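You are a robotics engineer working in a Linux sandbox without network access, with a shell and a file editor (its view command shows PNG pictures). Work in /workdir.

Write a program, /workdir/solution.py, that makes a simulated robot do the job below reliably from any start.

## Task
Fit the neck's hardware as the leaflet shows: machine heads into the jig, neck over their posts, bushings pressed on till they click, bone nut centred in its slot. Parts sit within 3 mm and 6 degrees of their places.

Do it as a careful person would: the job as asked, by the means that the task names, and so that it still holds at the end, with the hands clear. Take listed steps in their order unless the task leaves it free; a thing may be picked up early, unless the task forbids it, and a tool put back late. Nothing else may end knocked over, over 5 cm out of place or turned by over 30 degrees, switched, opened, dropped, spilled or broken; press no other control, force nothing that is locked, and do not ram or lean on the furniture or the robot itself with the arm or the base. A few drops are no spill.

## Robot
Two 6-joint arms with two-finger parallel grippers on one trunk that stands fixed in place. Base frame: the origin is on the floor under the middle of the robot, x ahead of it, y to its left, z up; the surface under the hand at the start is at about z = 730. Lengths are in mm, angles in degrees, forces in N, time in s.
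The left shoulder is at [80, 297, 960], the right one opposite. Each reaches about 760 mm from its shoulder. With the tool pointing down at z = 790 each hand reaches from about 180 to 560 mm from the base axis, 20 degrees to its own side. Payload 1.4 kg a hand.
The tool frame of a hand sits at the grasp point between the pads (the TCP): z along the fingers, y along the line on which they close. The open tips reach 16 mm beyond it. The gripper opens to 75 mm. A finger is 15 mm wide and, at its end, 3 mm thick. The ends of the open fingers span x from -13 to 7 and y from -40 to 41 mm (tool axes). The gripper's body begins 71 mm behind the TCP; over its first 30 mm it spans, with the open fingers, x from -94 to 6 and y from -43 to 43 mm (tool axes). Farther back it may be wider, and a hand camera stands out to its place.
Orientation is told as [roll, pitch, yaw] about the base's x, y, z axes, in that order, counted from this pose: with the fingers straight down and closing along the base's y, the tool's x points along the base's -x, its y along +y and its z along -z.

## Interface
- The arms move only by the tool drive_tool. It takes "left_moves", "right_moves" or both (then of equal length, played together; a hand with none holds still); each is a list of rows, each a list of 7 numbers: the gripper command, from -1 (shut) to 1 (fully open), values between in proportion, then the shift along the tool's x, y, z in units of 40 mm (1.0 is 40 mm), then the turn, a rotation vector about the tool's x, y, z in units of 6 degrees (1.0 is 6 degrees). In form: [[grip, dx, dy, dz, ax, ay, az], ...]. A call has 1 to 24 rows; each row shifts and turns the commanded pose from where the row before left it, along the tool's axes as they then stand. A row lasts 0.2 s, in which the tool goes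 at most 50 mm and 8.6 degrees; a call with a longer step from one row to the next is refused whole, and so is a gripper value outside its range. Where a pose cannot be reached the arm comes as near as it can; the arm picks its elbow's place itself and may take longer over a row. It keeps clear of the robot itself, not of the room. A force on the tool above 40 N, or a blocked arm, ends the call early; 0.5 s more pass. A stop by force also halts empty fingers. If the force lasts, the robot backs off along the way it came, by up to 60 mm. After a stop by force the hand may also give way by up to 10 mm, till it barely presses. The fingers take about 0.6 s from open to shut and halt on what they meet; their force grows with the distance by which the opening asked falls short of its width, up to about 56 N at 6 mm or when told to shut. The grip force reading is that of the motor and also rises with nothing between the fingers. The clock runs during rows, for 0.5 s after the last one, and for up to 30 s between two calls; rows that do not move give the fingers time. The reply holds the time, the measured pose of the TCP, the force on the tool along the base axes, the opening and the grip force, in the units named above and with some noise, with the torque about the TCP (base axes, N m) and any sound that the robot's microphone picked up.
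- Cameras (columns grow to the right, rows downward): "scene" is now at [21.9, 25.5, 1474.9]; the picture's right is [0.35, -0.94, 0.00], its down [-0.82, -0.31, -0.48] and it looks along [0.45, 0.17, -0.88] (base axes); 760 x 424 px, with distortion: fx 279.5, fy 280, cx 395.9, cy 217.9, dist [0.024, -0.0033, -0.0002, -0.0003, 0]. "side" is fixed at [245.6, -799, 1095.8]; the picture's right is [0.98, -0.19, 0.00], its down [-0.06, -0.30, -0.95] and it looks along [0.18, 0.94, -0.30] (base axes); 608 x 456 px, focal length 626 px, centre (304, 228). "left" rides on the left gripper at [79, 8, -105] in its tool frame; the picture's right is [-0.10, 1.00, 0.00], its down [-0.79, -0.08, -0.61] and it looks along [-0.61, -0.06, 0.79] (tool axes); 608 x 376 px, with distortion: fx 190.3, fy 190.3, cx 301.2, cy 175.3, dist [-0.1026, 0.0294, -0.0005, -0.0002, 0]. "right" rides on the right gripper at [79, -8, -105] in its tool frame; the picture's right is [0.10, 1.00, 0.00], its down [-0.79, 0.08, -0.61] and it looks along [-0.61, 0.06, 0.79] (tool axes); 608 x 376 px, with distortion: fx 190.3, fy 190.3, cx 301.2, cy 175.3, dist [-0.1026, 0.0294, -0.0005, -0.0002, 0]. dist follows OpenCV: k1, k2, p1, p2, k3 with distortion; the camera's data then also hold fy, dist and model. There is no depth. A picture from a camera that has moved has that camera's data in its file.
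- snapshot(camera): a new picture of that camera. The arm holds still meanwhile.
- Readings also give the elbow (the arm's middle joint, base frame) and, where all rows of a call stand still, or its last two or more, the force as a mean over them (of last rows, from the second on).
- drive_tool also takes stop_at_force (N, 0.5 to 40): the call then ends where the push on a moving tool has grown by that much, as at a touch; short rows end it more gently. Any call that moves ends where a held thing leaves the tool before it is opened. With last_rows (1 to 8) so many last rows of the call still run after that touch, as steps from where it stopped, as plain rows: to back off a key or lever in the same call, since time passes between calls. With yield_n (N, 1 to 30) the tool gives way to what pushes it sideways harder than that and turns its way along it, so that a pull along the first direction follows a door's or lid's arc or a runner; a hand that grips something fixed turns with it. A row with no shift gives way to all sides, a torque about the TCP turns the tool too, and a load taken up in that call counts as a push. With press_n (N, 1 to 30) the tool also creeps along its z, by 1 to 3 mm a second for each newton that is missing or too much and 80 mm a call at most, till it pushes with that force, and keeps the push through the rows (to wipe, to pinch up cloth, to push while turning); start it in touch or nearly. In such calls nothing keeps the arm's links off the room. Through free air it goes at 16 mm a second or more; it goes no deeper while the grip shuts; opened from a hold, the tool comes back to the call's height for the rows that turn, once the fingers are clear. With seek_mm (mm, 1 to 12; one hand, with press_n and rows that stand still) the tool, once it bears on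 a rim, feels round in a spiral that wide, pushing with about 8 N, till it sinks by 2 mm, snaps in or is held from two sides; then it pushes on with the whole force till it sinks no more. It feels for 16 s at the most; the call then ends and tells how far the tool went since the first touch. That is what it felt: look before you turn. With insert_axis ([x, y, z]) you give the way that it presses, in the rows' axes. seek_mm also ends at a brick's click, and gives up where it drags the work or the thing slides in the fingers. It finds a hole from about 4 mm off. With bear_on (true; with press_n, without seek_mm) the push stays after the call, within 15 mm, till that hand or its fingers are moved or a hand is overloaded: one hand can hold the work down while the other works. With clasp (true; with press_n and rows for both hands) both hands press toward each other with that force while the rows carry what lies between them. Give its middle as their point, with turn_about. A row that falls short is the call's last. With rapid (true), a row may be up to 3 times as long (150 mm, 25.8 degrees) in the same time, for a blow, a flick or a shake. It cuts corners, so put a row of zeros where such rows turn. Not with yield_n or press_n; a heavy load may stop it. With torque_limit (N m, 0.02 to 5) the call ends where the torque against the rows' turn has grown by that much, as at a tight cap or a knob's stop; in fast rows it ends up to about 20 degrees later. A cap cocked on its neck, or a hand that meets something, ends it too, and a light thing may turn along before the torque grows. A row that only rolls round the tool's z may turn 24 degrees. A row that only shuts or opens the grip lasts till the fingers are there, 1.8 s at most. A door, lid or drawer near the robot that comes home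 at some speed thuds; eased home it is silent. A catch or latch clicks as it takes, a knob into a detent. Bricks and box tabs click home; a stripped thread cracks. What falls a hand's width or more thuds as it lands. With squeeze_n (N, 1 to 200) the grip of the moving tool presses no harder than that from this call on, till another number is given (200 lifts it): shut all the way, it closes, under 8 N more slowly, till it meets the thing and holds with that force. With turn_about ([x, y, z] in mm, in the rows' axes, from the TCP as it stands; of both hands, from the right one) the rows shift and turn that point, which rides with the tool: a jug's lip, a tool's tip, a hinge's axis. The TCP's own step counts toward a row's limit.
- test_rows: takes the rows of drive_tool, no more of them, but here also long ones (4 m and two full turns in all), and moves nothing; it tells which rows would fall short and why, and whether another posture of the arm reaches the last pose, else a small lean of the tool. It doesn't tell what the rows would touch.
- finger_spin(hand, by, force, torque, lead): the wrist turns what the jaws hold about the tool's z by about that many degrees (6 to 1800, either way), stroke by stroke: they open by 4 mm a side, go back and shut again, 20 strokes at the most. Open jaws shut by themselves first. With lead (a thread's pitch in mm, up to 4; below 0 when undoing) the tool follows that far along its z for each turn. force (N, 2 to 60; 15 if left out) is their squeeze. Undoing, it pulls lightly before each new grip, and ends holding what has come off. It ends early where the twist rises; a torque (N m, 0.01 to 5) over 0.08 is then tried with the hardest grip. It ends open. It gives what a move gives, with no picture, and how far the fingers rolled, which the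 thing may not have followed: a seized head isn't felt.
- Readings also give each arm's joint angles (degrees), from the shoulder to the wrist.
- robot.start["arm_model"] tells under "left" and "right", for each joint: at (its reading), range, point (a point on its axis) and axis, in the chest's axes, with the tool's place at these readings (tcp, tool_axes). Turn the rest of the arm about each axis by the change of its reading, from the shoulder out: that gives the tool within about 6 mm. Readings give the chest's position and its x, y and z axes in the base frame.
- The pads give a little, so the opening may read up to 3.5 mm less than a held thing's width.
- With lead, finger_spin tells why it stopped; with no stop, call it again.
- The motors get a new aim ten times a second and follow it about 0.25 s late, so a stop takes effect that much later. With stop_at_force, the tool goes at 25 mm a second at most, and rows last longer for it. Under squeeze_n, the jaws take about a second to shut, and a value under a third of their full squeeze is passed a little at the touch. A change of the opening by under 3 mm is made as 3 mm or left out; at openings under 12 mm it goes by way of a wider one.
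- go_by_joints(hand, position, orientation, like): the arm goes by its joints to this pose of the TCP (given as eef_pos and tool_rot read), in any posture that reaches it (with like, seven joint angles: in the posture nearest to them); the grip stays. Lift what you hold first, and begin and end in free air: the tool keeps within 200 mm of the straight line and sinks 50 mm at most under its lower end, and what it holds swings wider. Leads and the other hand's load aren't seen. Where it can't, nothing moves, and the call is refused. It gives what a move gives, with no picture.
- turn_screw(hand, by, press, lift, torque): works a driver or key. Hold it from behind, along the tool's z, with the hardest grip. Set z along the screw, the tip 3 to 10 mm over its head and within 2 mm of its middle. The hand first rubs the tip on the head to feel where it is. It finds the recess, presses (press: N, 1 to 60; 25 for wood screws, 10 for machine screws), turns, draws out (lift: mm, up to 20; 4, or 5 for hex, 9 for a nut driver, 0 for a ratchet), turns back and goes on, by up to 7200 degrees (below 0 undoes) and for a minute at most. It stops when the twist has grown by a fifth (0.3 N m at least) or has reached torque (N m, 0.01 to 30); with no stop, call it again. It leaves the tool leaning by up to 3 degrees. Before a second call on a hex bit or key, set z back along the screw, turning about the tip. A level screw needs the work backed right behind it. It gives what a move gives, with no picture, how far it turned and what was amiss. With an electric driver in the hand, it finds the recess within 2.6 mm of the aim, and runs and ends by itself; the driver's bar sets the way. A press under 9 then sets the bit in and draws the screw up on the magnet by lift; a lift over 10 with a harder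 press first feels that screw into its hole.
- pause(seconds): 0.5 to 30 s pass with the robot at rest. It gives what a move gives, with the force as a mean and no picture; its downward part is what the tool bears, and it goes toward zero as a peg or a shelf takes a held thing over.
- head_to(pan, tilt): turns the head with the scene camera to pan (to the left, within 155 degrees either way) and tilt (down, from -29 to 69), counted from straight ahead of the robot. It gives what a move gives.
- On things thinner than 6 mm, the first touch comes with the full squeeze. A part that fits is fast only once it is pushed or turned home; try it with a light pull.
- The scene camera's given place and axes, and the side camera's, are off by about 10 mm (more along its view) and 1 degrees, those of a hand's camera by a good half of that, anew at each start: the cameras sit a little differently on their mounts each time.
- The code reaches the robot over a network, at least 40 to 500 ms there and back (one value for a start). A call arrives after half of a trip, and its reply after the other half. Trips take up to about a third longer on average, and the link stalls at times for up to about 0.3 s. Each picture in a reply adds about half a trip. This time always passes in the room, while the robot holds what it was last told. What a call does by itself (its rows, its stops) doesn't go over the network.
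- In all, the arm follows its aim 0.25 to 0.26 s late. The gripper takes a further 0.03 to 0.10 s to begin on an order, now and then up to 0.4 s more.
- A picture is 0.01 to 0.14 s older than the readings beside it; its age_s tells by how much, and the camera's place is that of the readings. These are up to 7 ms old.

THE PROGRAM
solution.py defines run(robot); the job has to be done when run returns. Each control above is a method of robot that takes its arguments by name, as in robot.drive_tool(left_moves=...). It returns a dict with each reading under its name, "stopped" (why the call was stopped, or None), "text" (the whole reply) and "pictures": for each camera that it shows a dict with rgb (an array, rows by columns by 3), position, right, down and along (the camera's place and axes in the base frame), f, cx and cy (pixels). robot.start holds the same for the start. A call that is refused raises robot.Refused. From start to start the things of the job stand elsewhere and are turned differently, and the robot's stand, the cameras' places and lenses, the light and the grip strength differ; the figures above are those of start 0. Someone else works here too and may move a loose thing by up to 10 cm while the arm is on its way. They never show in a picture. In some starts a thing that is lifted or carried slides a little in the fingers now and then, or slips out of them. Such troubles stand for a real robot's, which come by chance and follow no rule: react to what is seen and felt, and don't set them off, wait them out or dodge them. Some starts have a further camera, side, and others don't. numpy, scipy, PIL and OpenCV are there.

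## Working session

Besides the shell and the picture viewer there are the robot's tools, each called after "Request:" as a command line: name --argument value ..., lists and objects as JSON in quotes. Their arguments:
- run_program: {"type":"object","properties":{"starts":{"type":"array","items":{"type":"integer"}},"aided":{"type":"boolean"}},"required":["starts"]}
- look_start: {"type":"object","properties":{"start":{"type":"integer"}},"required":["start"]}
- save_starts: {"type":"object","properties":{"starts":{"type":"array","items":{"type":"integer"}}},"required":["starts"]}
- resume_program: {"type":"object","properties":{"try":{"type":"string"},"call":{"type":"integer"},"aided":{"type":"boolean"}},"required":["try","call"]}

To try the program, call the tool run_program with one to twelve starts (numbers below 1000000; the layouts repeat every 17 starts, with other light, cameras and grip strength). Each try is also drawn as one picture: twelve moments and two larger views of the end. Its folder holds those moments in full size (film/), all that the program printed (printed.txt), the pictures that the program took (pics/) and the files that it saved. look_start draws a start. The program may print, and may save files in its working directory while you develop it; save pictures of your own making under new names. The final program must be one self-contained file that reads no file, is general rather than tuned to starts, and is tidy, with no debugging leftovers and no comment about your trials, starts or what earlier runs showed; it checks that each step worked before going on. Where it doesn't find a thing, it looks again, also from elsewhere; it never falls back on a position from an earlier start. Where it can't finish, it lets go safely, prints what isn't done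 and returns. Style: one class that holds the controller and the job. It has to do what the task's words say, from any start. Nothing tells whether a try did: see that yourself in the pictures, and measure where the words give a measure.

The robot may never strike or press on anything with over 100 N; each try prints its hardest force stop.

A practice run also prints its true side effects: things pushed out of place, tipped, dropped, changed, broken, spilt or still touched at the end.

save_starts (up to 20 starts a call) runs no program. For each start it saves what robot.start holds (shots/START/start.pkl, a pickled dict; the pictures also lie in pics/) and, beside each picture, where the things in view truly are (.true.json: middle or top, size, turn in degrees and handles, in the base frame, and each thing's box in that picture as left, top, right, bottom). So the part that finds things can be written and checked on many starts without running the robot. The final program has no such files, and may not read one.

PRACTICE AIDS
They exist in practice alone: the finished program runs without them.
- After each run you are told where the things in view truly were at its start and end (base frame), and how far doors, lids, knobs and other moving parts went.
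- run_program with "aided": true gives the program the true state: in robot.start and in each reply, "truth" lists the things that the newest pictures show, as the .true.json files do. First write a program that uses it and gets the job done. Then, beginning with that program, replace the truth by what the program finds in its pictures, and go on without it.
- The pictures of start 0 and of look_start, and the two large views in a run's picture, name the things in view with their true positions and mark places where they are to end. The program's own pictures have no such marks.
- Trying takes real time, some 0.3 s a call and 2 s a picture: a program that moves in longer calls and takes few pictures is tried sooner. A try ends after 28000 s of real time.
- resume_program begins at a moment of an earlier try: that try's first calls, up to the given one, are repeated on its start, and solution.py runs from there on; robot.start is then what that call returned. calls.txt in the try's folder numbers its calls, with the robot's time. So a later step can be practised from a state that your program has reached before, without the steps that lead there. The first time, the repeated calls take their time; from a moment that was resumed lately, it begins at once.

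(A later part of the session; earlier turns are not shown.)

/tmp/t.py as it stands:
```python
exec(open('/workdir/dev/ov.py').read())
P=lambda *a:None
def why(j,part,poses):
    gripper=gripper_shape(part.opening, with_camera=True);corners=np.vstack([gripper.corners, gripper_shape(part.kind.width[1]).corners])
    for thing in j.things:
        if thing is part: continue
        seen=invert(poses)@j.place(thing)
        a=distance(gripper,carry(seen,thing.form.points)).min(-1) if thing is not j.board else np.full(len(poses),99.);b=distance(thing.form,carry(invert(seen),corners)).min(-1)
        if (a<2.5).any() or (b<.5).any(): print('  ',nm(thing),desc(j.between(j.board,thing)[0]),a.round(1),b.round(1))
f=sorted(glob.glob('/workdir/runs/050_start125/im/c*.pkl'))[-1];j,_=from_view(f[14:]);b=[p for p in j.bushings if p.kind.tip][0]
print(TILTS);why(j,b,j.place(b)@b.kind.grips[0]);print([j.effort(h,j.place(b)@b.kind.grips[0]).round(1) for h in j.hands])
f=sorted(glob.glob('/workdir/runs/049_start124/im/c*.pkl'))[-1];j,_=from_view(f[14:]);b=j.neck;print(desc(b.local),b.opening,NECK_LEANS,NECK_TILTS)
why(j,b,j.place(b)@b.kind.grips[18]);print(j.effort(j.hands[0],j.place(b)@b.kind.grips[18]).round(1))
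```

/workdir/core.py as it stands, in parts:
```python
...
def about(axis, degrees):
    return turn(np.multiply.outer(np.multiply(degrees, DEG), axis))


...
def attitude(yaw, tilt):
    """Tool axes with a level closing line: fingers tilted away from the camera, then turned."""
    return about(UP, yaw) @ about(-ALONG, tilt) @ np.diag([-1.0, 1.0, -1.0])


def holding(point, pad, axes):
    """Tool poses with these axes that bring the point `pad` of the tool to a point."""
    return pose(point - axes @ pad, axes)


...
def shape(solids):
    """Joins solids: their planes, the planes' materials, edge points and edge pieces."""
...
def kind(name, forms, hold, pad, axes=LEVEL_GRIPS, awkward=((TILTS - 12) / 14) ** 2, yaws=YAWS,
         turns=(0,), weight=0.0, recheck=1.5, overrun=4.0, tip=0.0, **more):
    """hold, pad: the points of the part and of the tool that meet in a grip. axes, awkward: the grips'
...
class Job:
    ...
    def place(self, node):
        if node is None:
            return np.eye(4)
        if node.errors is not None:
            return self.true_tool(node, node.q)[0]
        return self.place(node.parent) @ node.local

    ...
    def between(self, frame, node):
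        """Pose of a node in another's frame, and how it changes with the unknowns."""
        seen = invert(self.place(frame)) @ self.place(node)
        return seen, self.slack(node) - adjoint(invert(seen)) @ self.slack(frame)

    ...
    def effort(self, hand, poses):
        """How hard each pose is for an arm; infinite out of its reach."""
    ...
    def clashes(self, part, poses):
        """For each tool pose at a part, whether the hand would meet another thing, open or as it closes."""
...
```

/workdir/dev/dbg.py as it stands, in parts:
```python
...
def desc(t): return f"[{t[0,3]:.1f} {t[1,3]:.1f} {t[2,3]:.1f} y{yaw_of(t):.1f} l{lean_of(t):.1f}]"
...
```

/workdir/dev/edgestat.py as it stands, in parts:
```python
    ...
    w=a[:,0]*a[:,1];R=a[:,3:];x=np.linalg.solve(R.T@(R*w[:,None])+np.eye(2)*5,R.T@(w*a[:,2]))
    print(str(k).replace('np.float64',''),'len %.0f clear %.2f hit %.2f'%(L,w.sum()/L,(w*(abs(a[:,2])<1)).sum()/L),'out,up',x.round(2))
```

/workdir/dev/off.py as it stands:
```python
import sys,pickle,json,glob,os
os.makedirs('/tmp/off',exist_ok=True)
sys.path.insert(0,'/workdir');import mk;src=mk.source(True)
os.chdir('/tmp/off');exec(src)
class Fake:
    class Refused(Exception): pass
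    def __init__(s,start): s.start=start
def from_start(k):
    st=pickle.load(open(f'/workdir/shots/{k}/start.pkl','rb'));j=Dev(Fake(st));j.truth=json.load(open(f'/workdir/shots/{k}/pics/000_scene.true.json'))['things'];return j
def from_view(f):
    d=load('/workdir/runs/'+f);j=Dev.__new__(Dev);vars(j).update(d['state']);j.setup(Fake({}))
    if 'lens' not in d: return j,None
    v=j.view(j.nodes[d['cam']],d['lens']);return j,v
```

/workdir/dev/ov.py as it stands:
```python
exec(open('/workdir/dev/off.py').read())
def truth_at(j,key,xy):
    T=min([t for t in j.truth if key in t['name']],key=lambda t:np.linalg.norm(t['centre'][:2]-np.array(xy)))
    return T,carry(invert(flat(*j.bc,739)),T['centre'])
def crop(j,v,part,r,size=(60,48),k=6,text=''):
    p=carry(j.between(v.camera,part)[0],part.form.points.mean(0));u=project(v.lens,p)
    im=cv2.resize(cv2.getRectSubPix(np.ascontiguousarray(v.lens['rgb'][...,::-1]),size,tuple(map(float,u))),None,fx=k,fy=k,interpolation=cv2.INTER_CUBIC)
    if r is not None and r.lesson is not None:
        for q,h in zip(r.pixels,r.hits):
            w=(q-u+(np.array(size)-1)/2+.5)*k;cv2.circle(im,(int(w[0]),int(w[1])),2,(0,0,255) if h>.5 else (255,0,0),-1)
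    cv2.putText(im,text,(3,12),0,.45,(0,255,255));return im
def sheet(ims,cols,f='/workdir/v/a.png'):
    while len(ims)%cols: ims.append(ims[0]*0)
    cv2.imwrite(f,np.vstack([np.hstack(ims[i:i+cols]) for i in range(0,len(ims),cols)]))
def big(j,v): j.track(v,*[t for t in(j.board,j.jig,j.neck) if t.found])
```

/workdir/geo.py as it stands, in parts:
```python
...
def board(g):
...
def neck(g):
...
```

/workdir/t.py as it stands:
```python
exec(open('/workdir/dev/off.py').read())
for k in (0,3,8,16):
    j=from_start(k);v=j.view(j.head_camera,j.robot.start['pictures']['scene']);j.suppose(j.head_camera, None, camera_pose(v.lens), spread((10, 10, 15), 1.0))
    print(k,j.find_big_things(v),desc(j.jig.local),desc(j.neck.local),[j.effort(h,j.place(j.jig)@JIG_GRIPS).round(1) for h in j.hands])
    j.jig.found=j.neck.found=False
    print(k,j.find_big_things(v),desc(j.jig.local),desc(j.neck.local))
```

```bash
cd /workdir; cat src/h_job.py
```

```text
    # ---- carrying parts

    def other(self, hand):
        return self.hands[hand is self.hands[0]]

    def make_way(self, hand):
        if self.other(hand) is not self.watcher:
            self.park(self.other(hand))

    def see(self, hand, part, base=None):
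        """Looks for a part with a hand's camera, and with the other's if that one watches."""
        view = self.look(hand)
        if self.watcher:
            self.look(self.watcher)
        if base is not None and base.name == HEAD.name:
            self.track(view, base, play=0.5)
        if part is self.neck or part is self.jig:
            return True
        if part.parent is hand and part.kind is not HEAD:   # the fingers hide too much to doubt the grip
            if part.kind is BUSHING:
                self.track(view, part, play=3.0)
            return True
        return self.track(view, part) or self.track(view, part, play=9.0)

    def expect(self, hand, part):
        if not (self.see(hand, part) or part.faint):
            part.found = False
            raise RuntimeError("a %s is not where it was" % part.name)

    def holds(self, hand, part):
        return part.kind.width[0] < self.opening(hand) < part.kind.width[1]

    def watch_held(self, hand, part, shift, base=None):
        self.loosen(part, shift)
        if not (self.holds(hand, part) and self.see(hand, part, base)):
            raise RuntimeError("a %s is not in the fingers as it should be" % part.name)

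    def reach_for(self, hand, thing, grip, pad, opening, depth):
        """Brings the open fingers round a thing, looking again on the way."""
        self.make_way(hand)
        hand.grip = opening / 37.5 - 1
        self.travel(hand, flat(z=55) @ self.place(thing) @ grip)
        self.expect(hand, thing)
        if thing.name == HEAD.name:
            self.find_lean(hand, thing)
        allowance = 0.0
        for _ in range(4):
            self.move(hand, self.over(hand, self.place(thing) @ grip, 18), step=12.0)
            self.expect(hand, thing)
            goal = self.place(thing) @ grip
            if self.solve(hand, goal)[1] > 1:
                break
            self.trim(hand, goal, pad, 0.7)
            for _ in range(2):
                self.lower(hand, flat(z=allowance) @ goal, pad)
                too_low = gap(goal, self.place(hand))[2]
                if too_low > -depth:
                    break
            if abs(too_low) < depth:
                return
            allowance += np.clip(0.6 * too_low, -1, 2)
        raise RuntimeError("the fingers do not get round a %s" % thing.name)

    def pick(self, hand, part, grip):
        sort = part.kind
        self.reach_for(hand, part, grip, sort.pad, part.opening, sort.depth)
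        base, part.seat, part.faint = part.parent, None, False
        self.attach(part, hand)
        hand.lead[LOAD] += sort.weight
        hand.lead_cover[LOAD, LOAD] += (0.1 * sort.weight) ** 2
        self.set_fingers(hand, 0)
        if not self.holds(hand, part):
            part.found = False
            self.release(hand, part, base)
            raise RuntimeError("the fingers did not close on a %s" % part.name)
        if part is not self.neck:
            self.square_up(part)
        self.loosen(part, 0.6)
        self.rise(hand, 20)
        self.watch_held(hand, part, 0.2)

    def release(self, hand, part, base):
        self.attach(part, base)
        hand.lead[LOAD] -= part.kind.weight
        self.set_fingers(hand, part.opening)
        self.rise(hand, 25)

    def lay(self, hand, part, spot):
        """Puts a held part down at a place on the board."""
        def goal(height):
            return self.place(self.board) @ flat(z=height) @ spot @ invert(part.local)

        self.travel(hand, goal(25))
        self.loosen(part, 0.3)
        self.see(hand, part)
        if part is not self.neck and len(self.taken_spots) < 3 and not self.is_bare(self.view(hand.camera), part, spot):
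            self.taken_spots.append((part.form, spot))
            raise RuntimeError("something lies where a %s was to be put down" % part.name)
        self.move(hand, self.over(hand, goal(0), 8), step=8.0)
        self.lower(hand, goal(-1), part.local[:3, 3], 3.0, False)
        self.release(hand, part, self.board)
        self.suppose(part, self.board, flat(*(part.local - spot)[:2, 3]) @ spot, spread(0.2, 0.1))
        self.loosen(part, 1.5)

    def put(self, hand, part, base, seat):
        """Lowers a held part into a seat, trying a little aside where it does not go in, and lets go."""
        sort = part.kind

        def goal(height, aside=(0, 0)):
            shift = flat(yaw=yaw_of(self.pinch(part))) @ flat(*aside)
            return self.place(base) @ seat @ flat(*shift[:2, 3], height) @ invert(part.local)

        self.travel(hand, goal(sort.entry + 25))
        self.watch_held(hand, part, 0.3, base)
        for aside in (ASIDES[:6, ::-1] * 0.6 if part is self.nut else ASIDES) * sort.aim:
            q, miss = self.solve(hand, goal(sort.entry))
            if miss > 1 or q[2] < WORKING_ELBOW:
                break
            self.move(hand, self.over(hand, goal(sort.entry, aside), 7), step=6.0)
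            for _ in range(3):
                self.watch_held(hand, part, 0.1, base)
                if self.trim(hand, goal(sort.entry, aside), part.local[:3, 3], sort.aim) < sort.recheck:
                    break
            self.lower(hand, goal(sort.entry - 3, aside), part.local[:3, 3], sort.entry - 3 + sort.overrun, False)
            self.loosen(self.jig, 0.3)
            x, y, z = (invert(seat) @ self.between(base, part)[0])[:3, 3]
            if z < sort.home and np.hypot(x, y) < 4 and self.holds(hand, part):
                return self.release(hand, part, base)
            self.rise(hand, 15)
            self.loosen(part, 0.5)
        raise RuntimeError("a %s does not go into its place" % part.name)

    def sits(self, part, seat):
        off = np.abs(untwist(invert(seat) @ part.local))
        return (off < spread(2.2, 1.0 if part is self.neck else 5.0)).all()

    def nut_is_centred(self, hand):
        """Finds by its ends where the nut stands along its slot."""
        def tried(x):
            self.suppose(self.nut, self.neck, flat(x) @ NUT_SEAT, SEATED[NUT.name])
            return self.match(view, [self.nut])

        if abs(self.nut.local[1, 3] - NUT_SLOT[1]) > 2.5:
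            return False
        view, self.nut.form = self.look(hand), NUT_IN_SLOT
        result = tried(max(range(-8, 9, 2), key=lambda x: tried(x).share[0]))
        self.nut.form, self.nut.found = NUT.forms[0], result.share[0] > 0.6
        if self.nut.found:
            self.learn(*result.lesson)
        return self.nut.found and abs(self.nut.local[0, 3]) < NUT_PLAY

    def carry_on(self, part, base, seat, keep_clear=None):
        """One carry of a part toward a seat. Tells whether the part sits there now."""
        hand, grip, frame, local = self.plan(part, base, seat, keep_clear)
        if part is self.neck:
            self.watcher = self.other(hand)
        self.pick(hand, part, grip)
        if frame is self.board:
            self.lay(hand, part, local)
            return False
        self.put(hand, part, base, local)
        if part.kind is not BUSHING:
            self.doubt(part, spread(0.7, 0.2 if part is self.neck else 1.5))
            self.expect(hand, part)
            if not (self.nut_is_centred(hand) if part is self.nut else self.sits(part, seat)):
                return False
        part.seat = seat
        self.suppose(part, base, local, SEATED[part.name])
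        return True

    # ---- mishaps

    def set_down(self, hand, part, tipped=np.eye(4)):
        """Gets rid of a held part: the neck goes back where it lay, another onto the free felt, tipped if asked."""
        spots = np.array([self.neck_rest] if part is self.neck else
                         [spot @ flat(yaw=yaw) @ tipped for spot, fits in self.free_spots(part, [], tipped)
                          for yaw in YAWS[fits]])
        goals = self.place(self.board) @ spots @ invert(part.local)
        ways = np.linalg.norm(gap(goals, self.place(hand)) / spread(300, 120), axis=1)
        index = next((i for i, in cheapest(self.effort(hand, goals) + ways, len(goals))
                      if not self.clashes(part, goals[i:i + 1])[0] and self.in_reach(hand, goals[i])), None)
        if index is not None:
            return self.lay(hand, part, spots[index])
        spot = pose(spots[ways.argmin(), :3, 3], self.between(self.board, part)[0][:3, :3])
        self.lay(hand, part, flat(z=spot[2, 3] - carry(spot, part.form.corners)[:, 2].min()) @ spot)
        part.found = False

    def stand_up(self, part):
        """Tips a fallen part toward upright by tilting the hand, or first takes it to where there is room for that."""
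        poses = self.place(part) @ part.kind.tipping
        hand, goal = self.easiest(self.hands, poses, np.where(self.clashes(part, poses), np.inf, 0))
        if hand is None:
            self.carry_on(part, self.board, flat())
        else:
            grip = invert(self.place(part)) @ goal
            tipped = pose(axes=about(grip[:3, 1], -part.kind.tip * np.sign(grip[2, 0])))
            self.pick(hand, part, grip)
            self.set_down(hand, part, flat(z=-carry(tipped, part.form.corners)[:, 2].min()) @ tipped)
        part.found = False

    def empty_hands(self):
        self.watcher = None
        for part in self.parts:
            hand = part.parent
            if hand.errors is not None and self.opening(hand) > part.kind.width[0]:
                self.set_down(hand, part)
            elif hand.errors is not None:
                part.found = False
                self.release(hand, part, self.board)

    def persist(self, step):
        """Repeats a step till it tells that it is done. Clears up after mishaps and finds what they lost."""
        trouble = "it does not stay in its place"
        for _ in range(TRIES):
            try:
                self.empty_hands()
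                self.find_lost()
                toppled = [part for part in self.parts if part.kind.tip]
                if toppled:
                    self.stand_up(toppled[0])
                elif step():
                    return
            except RuntimeError as error:
                trouble = error
        raise RuntimeError(trouble)

    # ---- the job

    def survey(self):
        for hand in self.hands:
            self.calibrate_camera(hand, self.view(hand.camera, self.robot.start["pictures"][hand.name]))
        for hand in self.hands:
            self.take_aim(hand)
        self.persist(lambda: True)

    def draw_jig_near(self):
        """Pulls the jig by a pocket as far as its far pockets need to come into reach."""
        far = carry(self.place(self.jig), [(POST_ROW, y, 0) for y in (-POST_PITCH, 0, POST_PITCH)])
        reach = np.min([np.linalg.norm((far - hand.pivots[0])[:, :2], axis=1) for hand in self.hands], 0).max()
        way = min(reach - EASY_REACH, MOST_PULL + (self.jig.local - self.jig_rest)[0, 3])
        if way < 12:
            return True
        swept = [(self.jig.form, self.jig.local @ flat(x=-share * way)) for share in (0.5, 1.0, 1.2)]
        for head in self.heads:
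            if heights(swept, carry(self.between(self.board, head)[0], head.form.corners))[0].max() > 0:
                seat = next(seat for form, seat in HEAD_SEATS if form is head.form)
                return self.carry_on(head, self.jig, seat, keep_clear=swept)
        hand, goal = self.easiest(self.hands, self.place(self.jig) @ JIG_GRIPS, 0.0)
        if hand is None:
            raise RuntimeError("the jig is out of reach")
        self.reach_for(hand, self.jig, invert(self.place(self.jig)) @ goal, FINGER_CORNER, POST_PITCH, 2.0)
        self.set_fingers(hand, 0)
        start, pull = self.place(hand), 0.0
        try:
            while self.opening(hand) > 20 and pull < way + 50 and gap(start, self.place(hand))[0] < way - 4:
                pull += way - gap(start, self.place(hand))[0]
                self.follow(hand, self.line(hand, hand.q, flat(-pull, 0, -2) @ start, 6.0), False)
        finally:
            moved = gap(self.place(hand), start)
            self.jig.local = flat(*moved[:2]) @ self.jig.local @ flat(yaw=moved[0] / 530 / DEG)
            self.doubt(self.jig, LYING * [3, 3, 0, 0, 0, 1.5])
            self.command(hand, [self.lead(hand, hand.q)] * 2)
            self.set_fingers(hand, POST_PITCH)
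            self.rise(hand, 40)
        self.look(hand)
        return False

    def fit_head(self):
        """One step toward filling the jig's next empty pocket. Tells whether a head sits in it."""
        loose = [head for head in self.heads if head.seat is None]
        form, seat = next((form, seat) for form, seat in HEAD_SEATS
                          if all(head.seat is not seat for head in self.heads))
        fitting = [head for head in loose if head.form is form]
        if not fitting:
            for head in loose:
                head.found = False
            raise RuntimeError("the machine heads are not three of each hand")

        def order(head):
            seen = self.between(self.jig, head)[0]
            return abs(seen[0, 3]) > 50, abs(wrap(yaw_of(seen) - yaw_of(seat)))   # first any that lies on the jig

        return self.carry_on(min(fitting, key=order), self.jig, seat)

    def fit_heads(self):
        while any(head.seat is None for head in self.heads):
            self.persist(self.fit_head)

    def fit_neck(self):
        """Checks the heads from above with the right hand, which stays to watch the neck go over their posts."""
        view = self.look_down_at(carry(self.between(self.board, self.jig)[0], (-20, -30, 40)), self.hands[1:], 130.0)
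        if view is not None and abs(self.between(self.jig, self.neck)[0][0, 3]) > 80:
            for head in self.heads:
                head.found = self.track(view, head)
                if not (head.found and self.sits(head, head.seat)):
                    head.seat = None
        if any(head.seat is None for head in self.heads):
            self.fit_heads()
            return False
        return self.carry_on(self.neck, self.jig, NECK_SEAT)

    def press(self, bushing):
        """Presses a bushing's flange with the corners of both fingers, one on each side of the post."""
        def goal(axes):
            return holding(carry(self.place(bushing), (0, 0, 10)), FINGER_CORNER, axes)

        hand, first = self.easiest(self.hands, goal(LEVEL_GRIPS), np.where(TILTS > 5, (TILTS - 12) / 12, np.inf) ** 2)
        if hand is None:
            raise RuntimeError("a bushing is out of reach")
        axes = first[:3, :3]
        self.make_way(hand)
        hand.grip = PRESS_OPENING / 37.5 - 1
        self.travel(hand, flat(z=35) @ first)
        seen = self.match(self.look(hand), [bushing])
        if bushing.presses and seen.length[0] > 6 and seen.share[0] < 0.4:
            bushing.seat, bushing.found, bushing.presses = None, False, 0
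            raise RuntimeError("a bushing is not on its post")
        self.move(hand, self.over(hand, goal(axes), 16), step=12.0)
        self.look(hand)
        self.trim(hand, goal(axes), FINGER_CORNER, 0.6)
        self.lower(hand, goal(axes), FINGER_CORNER, 3.0, False)
        if gap(self.place(hand), goal(axes))[2] < 7.5:
            self.push(hand, FINGER_CORNER, min(FIRST_PRESS + 3 * bushing.presses, HARDEST_PRESS))
        bushing.presses += 1
        self.loosen(self.jig, 0.5)
        self.rise(hand, 22)

    def fit_bushing(self, head):
        """One step toward a pressed bushing on a head's post. Tells whether it has clicked."""
        bushing = next((part for part in self.bushings if part.parent is head and part.seat is not None), None)
        if bushing is None:
            bushing = min((part for part in self.bushings if part.seat is None),
                          key=lambda part: np.linalg.norm(self.between(head, part)[0][:3, 3]))
            self.click_heard = False
            if not self.carry_on(bushing, head, BUSHING_SEAT):
                return False
        if not (self.click_heard or bushing.clicked):
            self.press(bushing)
        bushing.clicked |= self.click_heard
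        return bushing.clicked

    def work(self):
        if self.jig_rest is None:
            self.survey()
        if all(head.seat is None for head in self.heads):
            self.persist(self.draw_jig_near)
        self.fit_heads()
        if self.neck.seat is None:
            self.persist(self.fit_neck)
            for head in self.heads:
                self.doubt(head, SEATED[HEAD.name])
        for head in sorted(self.heads, key=lambda head: -head.local[0, 3]):
            self.persist(lambda: self.fit_bushing(head))
        if self.nut.seat is None:
            self.persist(lambda: self.carry_on(self.nut, self.neck, NUT_SEAT))

    def finish(self):
        """Lets go of everything, takes the hands away, and prints what is not done."""
        for step in (self.empty_hands, self.empty_hands, *(lambda hand=hand: self.park(hand) for hand in self.hands)):
            try:
                step()
            except RuntimeError as trouble:
                print("While clearing away:", trouble)
        for part in self.parts:
            if part.seat is None or part.kind is BUSHING and not part.clicked:
                print("Not done: a %s is not fitted." % part.name)


def run(robot):
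    job = Job(robot)
    try:
        job.work()
    except RuntimeError as trouble:
        print("Giving up:", trouble)
    job.finish()
```

```bash
cd /workdir; cat > /tmp/t2.py <<'EOF'
exec(open('/tmp/t.py').read().split("f=sorted")[0])
f=sorted(glob.glob('/workdir/runs/050_start125/im/c*.pkl'))[-1];j,_=from_view(f[14:]);b=[p for p in j.bushings if p.kind.tip][0]
print(desc(b.local), b.opening, desc(j.jig.local), desc(j.neck.local), desc(j.board.local))
print('in jig', desc(j.between(j.jig,b)[0]))
for op in (28,20):
  b.opening=op
  for px in (-5,-3,0,3,5):
    for z in (13.5,):
        grips=holding(np.array((0,0,6.5)), (px,0,z), LEVEL_GRIPS)
        poses=j.place(b)@grips
        ok=~j.clashes(b,poses.reshape(-1,4,4)).reshape(poses.shape[:2])
        eff=np.isfinite([j.effort(h,poses) for h in j.hands]).any(0)
        print(op,px,z,[(YAWS[a],TILTS[c],bool(eff[a,c])) for a,c in zip(*np.nonzero(ok))])
EOF
python /tmp/t2.py 2>&1 | sed 's/np.float64//g' | cut -c1-900; ls runs/050_start125/im | tail -5
```

```text
[52.8 43.3 0.0 y0.0 l0.0] 20 [96.2 -243.1 -0.1 y0.1 l0.0] [-0.1 -0.4 26.2 y-0.1 l0.2] [437.6 95.0 738.9 y-1.0 l0.0]
in jig [-43.0 286.4 0.0 y-0.1 l0.0]
28 -5 13.5 []
28 -3 13.5 []
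28 0 13.5 []
28 3 13.5 [((180.0), (-10.0), False), ((180.0), (-5.0), False), ((180.0), (0.0), False), ((180.0), (5.0), False), ((180.0), (10.0), False)]
28 5 13.5 [((180.0), (-10.0), False), ((180.0), (-5.0), False), ((180.0), (0.0), False), ((180.0), (5.0), False), ((180.0), (10.0), False), ((180.0), (15.0), False), ((195.0), (-10.0), False), ((195.0), (-5.0), False)]
20 -5 13.5 []
20 -3 13.5 []
20 0 13.5 []
20 3 13.5 [((180.0), (-10.0), False), ((180.0), (-5.0), False), ((180.0), (0.0), False), ((180.0), (5.0), False), ((180.0), (10.0), False)]
20 5 13.5 [((165.0), (-10.0), False), ((165.0), (-5.0), False), ((165.0), (0.0), False), ((165.0), (5.0), False), ((180.0), (-10.0), False), ((180.0), (-5.0), False), ((180.0), (0.0), False), ((180.0), (5.0), False), ((180.0), (10.0), False), ((180.0), (15.0), False), ((195.0), (-10.0), False), ((195.0), (-5.0), False)]
104.jpg
104.pkl
105.jpg
105.pkl
c395.pkl
```

```bash
cd /workdir; cat > /tmp/t2.py <<'EOF'
exec(open('/tmp/t.py').read().split("f=sorted")[0])
f=sorted(glob.glob('/workdir/runs/050_start125/im/c*.pkl'))[-1];j,_=from_view(f[14:]);b=[p for p in j.bushings if p.kind.tip][0]
for op in (28,):
  b.opening=op
  for px,z in ((-1.5,15),(-2.5,15),(-3,14.5),(-4,14.5),(-3,15.5),(-4,15)):
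        grips=holding(np.array((0,0,6.5)), (px,0,z), LEVEL_GRIPS)
        poses=j.place(b)@grips
        ok=~j.clashes(b,poses.reshape(-1,4,4)).reshape(poses.shape[:2])
        eff=np.isfinite([j.effort(h,poses) for h in j.hands]).any(0)
        print(op,px,z,[(YAWS[a],TILTS[c],bool(eff[a,c])) for a,c in zip(*np.nonzero(ok)) if eff[a,c]])
        why(j,b,poses[0][6:])
f=sorted(glob.glob('/workdir/runs/049_start124/im/c*.pkl'))[-1];j,_=from_view(f[14:]);b=j.neck
print(desc(b.local),[desc(p.local) for p in j.bushings], desc(j.jig.local))
axes=about(-ALONG, NECK_LEANS) @ attitude(YAWS[:, None], NECK_TILTS)
for dy in (-30,-20,-10,0,10,20,30):
    poses=j.place(b)@holding(np.array((0,246+dy,16)),(0,0,2),axes)[18]
    print(dy, (~j.clashes(b,poses)).astype(int), np.isfinite(j.effort(j.hands[0],poses)).astype(int))
EOF
python /tmp/t2.py 2>&1 | sed 's/np.float64//g' | cut -c1-900; ls runs/049_start124/im | tail -5
```

```text
28 -1.5 15 []
   jig6 [96.2 -243.1 -0.1 y0.1 l0.0] [1.  1.  1.4 1.9 2.4] [1.9 2.  2.1 2.3 2.5]
   neck7 [96.1 -243.5 26.1 y0.0 l0.2] [-2.1  2.1  5.7  9.7 13.7] [ 1.5  4.4  7.4 10.5 13.7]
28 -2.5 15 [((0.0), (35.0), True)]
   boar5 [0.0 -0.0 0.0 y-0.0 l0.0] [99. 99. 99. 99. 99.] [2.7 2.1 1.5 0.9 0.4]
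   jig6 [96.2 -243.1 -0.1 y0.1 l0.0] [1.  1.5 2.1 2.6 3.2] [2.9 2.9 3.  3.1 3.3]
   neck7 [96.1 -243.5 26.1 y0.0 l0.2] [-1.3  2.9  6.4 10.5 14.4] [ 2.4  5.3  8.3 11.4 14.5]
28 -3 14.5 []
   boar5 [0.0 -0.0 0.0 y-0.0 l0.0] [99. 99. 99. 99. 99.] [ 2.1  1.4  0.8  0.2 -0.3]
   jig6 [96.2 -243.1 -0.1 y0.1 l0.0] [1.  1.5 2.1 2.7 3.2] [3.2 3.2 3.2 3.2 3.3]
   neck7 [96.1 -243.5 26.1 y0.0 l0.2] [-1.2  2.9  6.5 10.6 14.5] [ 2.7  5.5  8.5 11.5 14.5]
28 -4 14.5 []
   boar5 [0.0 -0.0 0.0 y-0.0 l0.0] [99. 99. 99. 99. 99.] [ 1.7  1.   0.3 -0.4 -1. ]
   jig6 [96.2 -243.1 -0.1 y0.1 l0.0] [1.6 2.2 2.9 3.4 3.9] [4.1 4.1 4.  4.  4.1]
   neck7 [96.1 -243.5 26.1 y0.0 l0.2] [-0.4  3.7  7.3 11.3 15.1] [ 3.6  6.4  9.3 12.3 15.3]
28 -3 15.5 [((0.0), (30.0), True), ((0.0), (35.0), True)]
   boar5 [0.0 -0.0 0.0 y-0.0 l0.0] [99. 99. 99. 99. 99.] [3.  2.3 1.6 1.  0.4]
   jig6 [96.2 -243.1 -0.1 y0.1 l0.0] [1.5 2.2 2.8 3.3 3.9] [3.5 3.6 3.7 3.8 4. ]
   neck7 [96.1 -243.5 26.1 y0.0 l0.2] [-0.6  3.5  7.1 11.2 15. ] [ 3.   6.   9.  12.  15.2]
28 -4 15 [((0.0), (25.0), True), ((0.0), (30.0), True)]
   boar5 [0.0 -0.0 0.0 y-0.0 l0.0] [99. 99. 99. 99. 99.] [ 2.2  1.4  0.7  0.  -0.6]
   jig6 [96.2 -243.1 -0.1 y0.1 l0.0] [1.9 2.6 3.2 3.8 4.3] [4.3 4.3 4.3 4.3 4.4]
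   neck7 [96.1 -243.5 26.1 y0.0 l0.2] [-0.1  4.   7.6 11.6 15.5] [ 3.8  6.7  9.6 12.6 15.6]
[32.7 -252.3 13.1 y-0.2 l18.8] ['[-42.5 62.3 8.0 y-0.0 l0.0]', '[-42.3 -17.8 8.0 y0.0 l0.0]', '[-42.2 22.4 8.0 y0.0 l0.0]', '[-0.6 62.5 8.0 y-0.0 l0.0]', '[-0.5 22.4 8.0 y-0.0 l0.0]', '[-0.3 -17.6 8.0 y0.0 l0.0]'] [96.5 -243.2 -0.1 y0.0 l0.0]
-30 [1 1 0 0 0 0 1 0 0 0 0 0 1 0 0 0 0 0] [1 1 1 1 1 1 1 1 1 1 1 1 1 1 1 1 1 1]
-20 [0 0 0 0 0 0 0 0 0 0 0 0 0 0 0 0 0 0] [1 1 1 1 1 1 1 1 1 1 1 1 1 1 1 1 1 1]
-10 [0 0 0 0 0 0 0 0 0 0 0 0 0 0 0 0 0 0] [1 1 1 1 1 1 1 1 1 1 1 1 1 1 1 1 1 1]
0 [0 0 0 0 0 0 0 0 0 0 0 0 0 0 0 0 0 0] [1 1 1 1 1 1 1 1 1 1 1 1 1 1 1 1 1 1]
10 [0 0 0 0 0 0 0 0 0 0 0 0 0 0 0 0 0 0] [1 1 1 1 1 1 1 1 1 1 1 1 1 1 1 1 1 1]
20 [0 0 0 0 0 0 0 0 0 0 0 0 0 0 0 0 0 0] [1 1 1 1 1 1 1 1 1 1 1 1 1 1 1 1 1 1]
30 [0 0 0 0 0 0 0 0 0 0 0 0 0 0 0 0 0 0] [1 1 1 1 1 1 1 1 1 1 1 1 1 1 1 1 1 1]
c194.pkl
c197.pkl
c200.pkl
c203.pkl
c206.pkl
```

```bash
cd /workdir; grep -n "\.hold\b\|\.pad\b" src/*.py; cat src/d_state.py
```

```text
src/d_state.py:43:        self.cover = np.pad(self.cover, (0, len(sigma)))
src/d_state.py:129:        return flat(*carry(tool, part.kind.pad), np.arctan2(-tool[0, 1], tool[1, 1]) / DEG)
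src/d_state.py:133:        frame = flat(*part.kind.hold, yaw_of(self.pinch(part)))
src/d_state.py:135:            frame = flat(*part.kind.hold)
src/h_job.py:66:        self.reach_for(hand, part, grip, sort.pad, part.opening, sort.depth)
# ------------------------------------------------------------------ the controller and the job

JOINTS = [0, 1, 3, 4, 5, 6]
STIFFNESS = np.array([80, 80, 80, 10, 10, 10]) * 1000.0   # N mm per radian
FRICTION = np.array([0.42, 0.45, 0.9, 0.9, 0.8, 0.75]) * DEG   # by how much each joint trails
FRICTION_BY_REACH = np.array([0, 0.0023, 0, 0, 0, 0]) * DEG
LEAD_GUESS = np.r_[np.zeros(9), 0.9, np.ones(6)]
LEAD_DOUBT = np.r_[np.full(6, 0.12 * DEG), np.ones(3), 0.8, np.full(6, 0.25)]
LEAD_DRIFT = np.r_[np.full(6, 0.05 * DEG), np.ones(3), 0.1, np.full(6, 0.04)]
LOAD = 9   # the place of the load among the unknowns of the lead
KICK_YIELD = 0.4   # the share of a one-row kick beyond its friction that a wrist joint follows
STRAIGHTEST_ELBOW, WORKING_ELBOW = 25 * DEG, 34 * DEG
TRAVEL_HEIGHT = 100.0
EASY_POSTURE = np.array([0, 35, 95, 45, 90, 0]) * DEG
WANDER = spread(1.2, 0.25)   # what the model of an arm's errors leaves unexplained
LYING = spread((1, 1, 0), (0, 0, 1))   # the ways in which a thing slides on a level top


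class Job:
    """The robot, what is known of it and of the things, and the steps of the job."""

    def __init__(self, robot):
        self.robot = robot
        self.reply = robot.start
        self.nodes, self.click_heard = [], False
        self.cover = np.zeros((0, 0))
        self.hands = [self.new_hand(name) for name in ("left", "right")]
        self.head_camera = self.new_node("scene", None, flat(), np.zeros(6))
        self.board = self.new_node("board", None, flat(), np.zeros(6), board_shape())
        self.jig = self.new_node("jig", self.board, flat(), np.zeros(6), jig_shape())
        self.neck, self.nut = self.new_part(NECK), self.new_part(NUT)
        self.heads, self.bushings = ([self.new_part(sort) for _ in range(6)] for sort in (HEAD, BUSHING))
        self.parts = self.heads + [self.neck] + self.bushings + [self.nut]
        self.stands, self.taken_spots = [], []
        self.watcher, self.neck_rest, self.jig_rest = None, None, None

    # ---- what is known: a tree of frames with a joint covariance

    def new_node(self, name, parent, local, sigma, form=None):
        size = len(self.cover)
        node = SimpleNamespace(name=name, parent=parent, local=local, form=form, errors=None, found=False,
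                               faint=False, slot=slice(size, size + len(sigma)))
        self.cover = np.pad(self.cover, (0, len(sigma)))
        self.cover[node.slot, node.slot] = np.diag(sigma ** 2)
        self.nodes.append(node)
        return node

    def new_part(self, sort):
        part = self.new_node(sort.name, self.board, flat(), np.zeros(6), sort.forms[0])
        part.kind, part.opening, part.seat, part.presses, part.clicked = sort, sort.opening, None, 0, False
        return part

    @property
    def things(self):
        """The things whose places are known."""
        return [node for node in self.nodes if node.found]

    def new_hand(self, name):
        """An arm's unknowns: local error, base error, and each joint's offset, scale and flex."""
        start = self.robot.start
        model, chest = start["arm_model"][name], np.array(start["chest position"])
        sigma = np.r_[WANDER, spread(9, 0.5), np.repeat([2.2, 0.8, 1.0], 6) * DEG]
        hand = self.new_node(name, None, None, sigma)
        hand.errors = np.zeros(len(sigma))
        hand.zero, hand.limits = (np.array(model[key])[JOINTS] * DEG for key in ("at", "range"))
        hand.pivots, hand.axes = np.array(model["point"])[JOINTS] + chest, np.array(model["axis"])[JOINTS]
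        hand.axes /= np.linalg.norm(hand.axes, axis=1, keepdims=True)
        hand.home = pose(model["tcp"] + chest, Rotation.from_matrix(np.array(model["tool_axes"]).T).as_matrix())
        hand.q, hand.aim = self.joints_read(hand), self.pose_read(hand)
        hand.lead, hand.lead_cover = LEAD_GUESS.copy(), np.diag(LEAD_DOUBT ** 2)
        hand.kick, hand.grip = np.full((2, 6), 1.2 * DEG), 1.0
        mount = invert(hand.aim) @ camera_pose(start["pictures"][name])
        hand.eye, hand.camera = mount[:3, 3], self.new_node(name, hand, mount, spread((4, 4, 8), 0.5))
        return hand

    def place(self, node):
        if node is None:
            return np.eye(4)
        if node.errors is not None:
            return self.true_tool(node, node.q)[0]
        return self.place(node.parent) @ node.local

    def slack(self, node):
        """How a frame moves, along its own axes, with each of the unknowns."""
        out = np.zeros((6, len(self.cover)))
        if node is None:
            return out
        if node.errors is not None:
            place, jacobian, terms = self.true_tool(node, node.q)
            world = np.hstack([np.eye(6), adjoint(pose(-place[:3, 3])), *(jacobian * terms[:, None])])
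            out[:, node.slot] = np.kron(np.eye(2), place[:3, :3].T) @ world
            return out
        out[:, node.slot] = np.eye(6)
        return out + adjoint(invert(node.local)) @ self.slack(node.parent)

    def between(self, frame, node):
        """Pose of a node in another's frame, and how it changes with the unknowns."""
        seen = invert(self.place(frame)) @ self.place(node)
        return seen, self.slack(node) - adjoint(invert(seen)) @ self.slack(frame)

    def learn(self, sense, prior, change, weight):
        """Takes in a change that was found, with this weight, in what `sense` makes of the unknowns."""
        link = self.cover @ sense.T
        step = link @ np.linalg.solve(prior, change)
        self.cover -= link @ np.linalg.solve(np.eye(len(prior)) + weight @ prior, weight) @ link.T
        self.cover = (self.cover + self.cover.T) / 2
        for node in self.nodes:
            if node.errors is not None:
                node.errors = node.errors + step[node.slot]
            else:
                node.local = node.local @ twist(step[node.slot])

    def attach(self, node, parent):
        """From now on a thing moves with another."""
        node.local, sense = self.between(parent, node)
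        node.parent = parent
        change = np.eye(len(self.cover))
        change[node.slot] = sense
        self.cover = change @ self.cover @ change.T

    def doubt(self, node, sigma, frame=np.eye(4)):
        """Allows that a thing has moved by about this much, told in a frame on it."""
        self.cover[node.slot, node.slot] += adjoint(frame) * sigma ** 2 @ adjoint(frame).T

    @staticmethod
    def pinch(part):
        """The frame on a held part that lies between the pads, with y along the line on which they close."""
        tool = invert(part.local)
        return flat(*carry(tool, part.kind.pad), np.arctan2(-tool[0, 1], tool[1, 1]) / DEG)

    def square_up(self, part):
        """The closing pads bring a light part into the middle between them and in line with them."""
        frame = flat(*part.kind.hold, yaw_of(self.pinch(part)))
        if part is self.nut:
            frame = flat(*part.kind.hold)
        seen = part.local @ frame
        across = ALONG * np.sign(seen[1, 1])
        part.local = pose(seen[:3, 3] * [1, 0, 1], turn(np.cross(seen[:3, 1], across)) @ seen[:3, :3]) @ invert(frame)
        change = np.eye(len(self.cover))
        change[part.slot, part.slot] = adjoint(frame) * (part.kind.give > 0.2) @ adjoint(invert(frame))
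        self.cover = change @ self.cover @ change.T

    def loosen(self, thing, shift):
        """Allows that a thing has moved by about this many mm, in the ways that are open to it."""
        size = np.ptp(thing.form.points, axis=0).max()
        angle = shift * min(2.5, 160 / size)
        if thing.parent.errors is not None:
            self.doubt(thing, spread(shift, angle) * thing.kind.give, self.pinch(thing))
            if thing is self.neck:
                self.doubt(thing, spread(0, (0, 2 * shift, 0)), flat(z=13))
        else:
            lying = thing.parent is self.board and lean_of(thing.local) < 1
            self.doubt(thing, spread(shift, angle) * (LYING > 0 if lying else 1), pose(thing.form.points.mean(0)))

    def suppose(self, node, parent, local, sigma):
        """Forgets where a thing was, and takes it to be about here."""
        node.parent, node.local = parent, local
        self.cover[node.slot] = self.cover[:, node.slot] = 0
        self.doubt(node, sigma)

    # ---- seeing

    def view(self, camera, lens=None):
        """A picture, good for as long as the camera stays where it is."""
        lens = lens or self.robot.snapshot(camera=camera.name)["pictures"][camera.name]
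        hand = camera.parent
        if hand is not None:
            if np.linalg.norm(carry(self.pose_read(hand), hand.eye) - lens["position"]) > 0.55:
                self.take(self.robot.pause(seconds=0.5))   # the arm has crept on since it was read
            hand.eye = carry(invert(self.pose_read(hand)), lens["position"])
        image = cv2.GaussianBlur(lens["rgb"].astype("f4"), (0, 0), 0.6)
        return SimpleNamespace(camera=camera, lens=lens, image=image)

    def scene(self, camera):
        solid = [(thing.form, thing) for thing in self.things]
        solid += [(gripper_shape(self.opening(hand), 1.0), hand) for hand in self.hands]
        back = invert(self.place(camera))
        return [(form, back @ self.place(node)) for form, node in solid]

    def match(self, view, nodes, edges=None):
        """Lays the edges of some things on a picture. Tells for each the share of edges found."""
        start, senses = zip(*(self.between(view.camera, node) for node in nodes))
        sense, count = np.vstack(senses), 6 * len(nodes)
        sizes = [min(np.abs(node.form.corners).max(), 300) if node.form else 40 for node in nodes]
        floor = np.concatenate([spread(0.1, 0.1 / size / DEG) for size in sizes])
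        prior = sense @ self.cover @ sense.T + np.diag(floor ** 2)
        # Each thing has one more unknown: how far its bright faces bleed into dark ones.
        stiff = np.eye(count + len(nodes)) / 0.2 ** 2
        stiff[:count, :count] = np.linalg.inv(prior)
        found = np.zeros(len(stiff))
        others = [] if edges else [item for item, thing in zip(self.scene(view.camera), self.things + self.hands)
                                   if all(thing is not node for node in nodes)]

        def gather(shown=None):
            places = [place @ twist(found[6 * i:6 * i + 6]) for i, place in enumerate(start)]
            if shown is None:
                scene = others + [(node.form, place) for node, place in zip(nodes, places)]
                shown = [edges(place) if edges else showing_edges(view.lens, node.form, place, scene)
                         for node, place in zip(nodes, places)]
            parts = [edge_motion(view.lens, place, *part[:2]) for place, part in zip(places, shown)]
            owner = np.repeat(np.arange(len(nodes)), [len(part[0]) for part in parts])
            pixels, normals, lengths, own = (np.concatenate(column) for column in zip(*parts))
            motion = (own[:, :, None] * np.eye(len(nodes))[owner][:, None, :, None]).reshape(len(own), 2, count)
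            return shown, owner, pixels, normals, lengths, motion, np.vstack([part[2] for part in shown])

        shown, owner, pixels, normals, lengths, motion, steps = gather()
        result = SimpleNamespace(share=np.zeros(len(nodes)), length=np.zeros(len(nodes)), lesson=None)
        if len(owner) < 8:
            return result
        values, vectors = np.linalg.eigh(prior)
        root = vectors * np.sqrt(np.maximum(values, 0))
        if np.percentile(np.linalg.norm(motion @ root, axis=(1, 2)), 80) > 2.0:
            found[:count] = root @ best_shift(view.image, pixels, normals, steps, motion @ root)
            shown = None
        for reach, afresh in ((4, False), (3, False), (2.5, True), (2, False), (2, False)):
            shown, owner, pixels, normals, lengths, motion, steps = gather(None if afresh else shown)
            if len(owner) < 8:
                return result
            offsets, clear = edge_offsets(view.image, pixels, normals, steps, reach)
            bleed = -np.clip(steps.mean(1) / 120, -1, 1)[:, None] * np.eye(len(nodes))[owner]
            rows = np.c_[np.einsum("ni,nik->nk", normals, motion), bleed]
            offsets += rows[:, :count] @ found[:count]
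            pixels_per_mm = np.sqrt((motion[:, :, 0::6] ** 2 + motion[:, :, 1::6] ** 2).sum((1, 2)))
            trust = np.minimum(lengths, 5) / 5 / (0.5 ** 2 + (0.3 * pixels_per_mm) ** 2)
            for _ in range(3):
                weights = trust * clear / (1 + ((offsets - rows @ found) / (0.28 * reach)) ** 2)
                weight = rows.T @ (rows * weights[:, None])
                found = np.linalg.solve(stiff + weight, rows.T @ (weights * offsets))
        hits = clear * (np.abs(offsets - rows @ found) < 1.0)
        lengths = lengths * np.minimum(np.linalg.norm(steps, axis=1) / 150, 1)
        result.length = np.bincount(owner, lengths, len(nodes))
        result.share = np.bincount(owner, hits * lengths, len(nodes)) / (result.length + 1e-6)
        weight = weight[:count, :count] - weight[:count, count:] @ np.linalg.solve(
            (weight + stiff)[count:, count:], weight[count:, :count])
        result.lesson = sense, prior, found[:count], weight
        return result

    def track(self, view, *things, play=4.0):
        """Finds things where they are expected, else within some play. Tells whether they are there or hidden."""
        result = self.match(view, things)
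        weak = [thing for thing, share, length in zip(things, result.share, result.length)
                if share < 0.6 and length > 20 and thing is not self.board]
        if weak:
            cover = self.cover.copy()
            for thing in weak:
                self.loosen(thing, play)
            second = self.match(view, things)
            gain = second.share * second.length / np.maximum(second.length, result.length + 1e-6) - result.share
            if gain.sum() > 0.25:
                result = second
            else:
                self.cover = cover
        view.missed = [thing for thing, share, length in zip(things, result.share, result.length)
                       if share < 0.25 and length > 250]
        shown = result.share @ result.length > max(0.4 * result.length.sum(), 12)
        if shown:
            self.learn(*result.lesson)
        return shown or result.length.sum() < 20

    def look(self, hand):
        """Takes a picture with a hand's camera, and finds the big things in it."""
        view = self.view(hand.camera)
        self.track(view, *[thing for thing in (self.board, self.jig, self.neck) if thing.found])
        for thing in view.missed:
            if thing is not self.board and self.neck.seat is None:
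                thing.found = False
                raise RuntimeError("the %s is not where it was" % thing.name)
        return view

    def calibrate_camera(self, hand, view):
        """Finds how a camera sits on its hand from the outline of the fingers."""
        opening = self.opening(hand)
        result = self.match(view, [hand], lambda place: finger_edges(view.lens, place, opening))
        if result.share[0] > 0.5:
            self.learn(*result.lesson)
```

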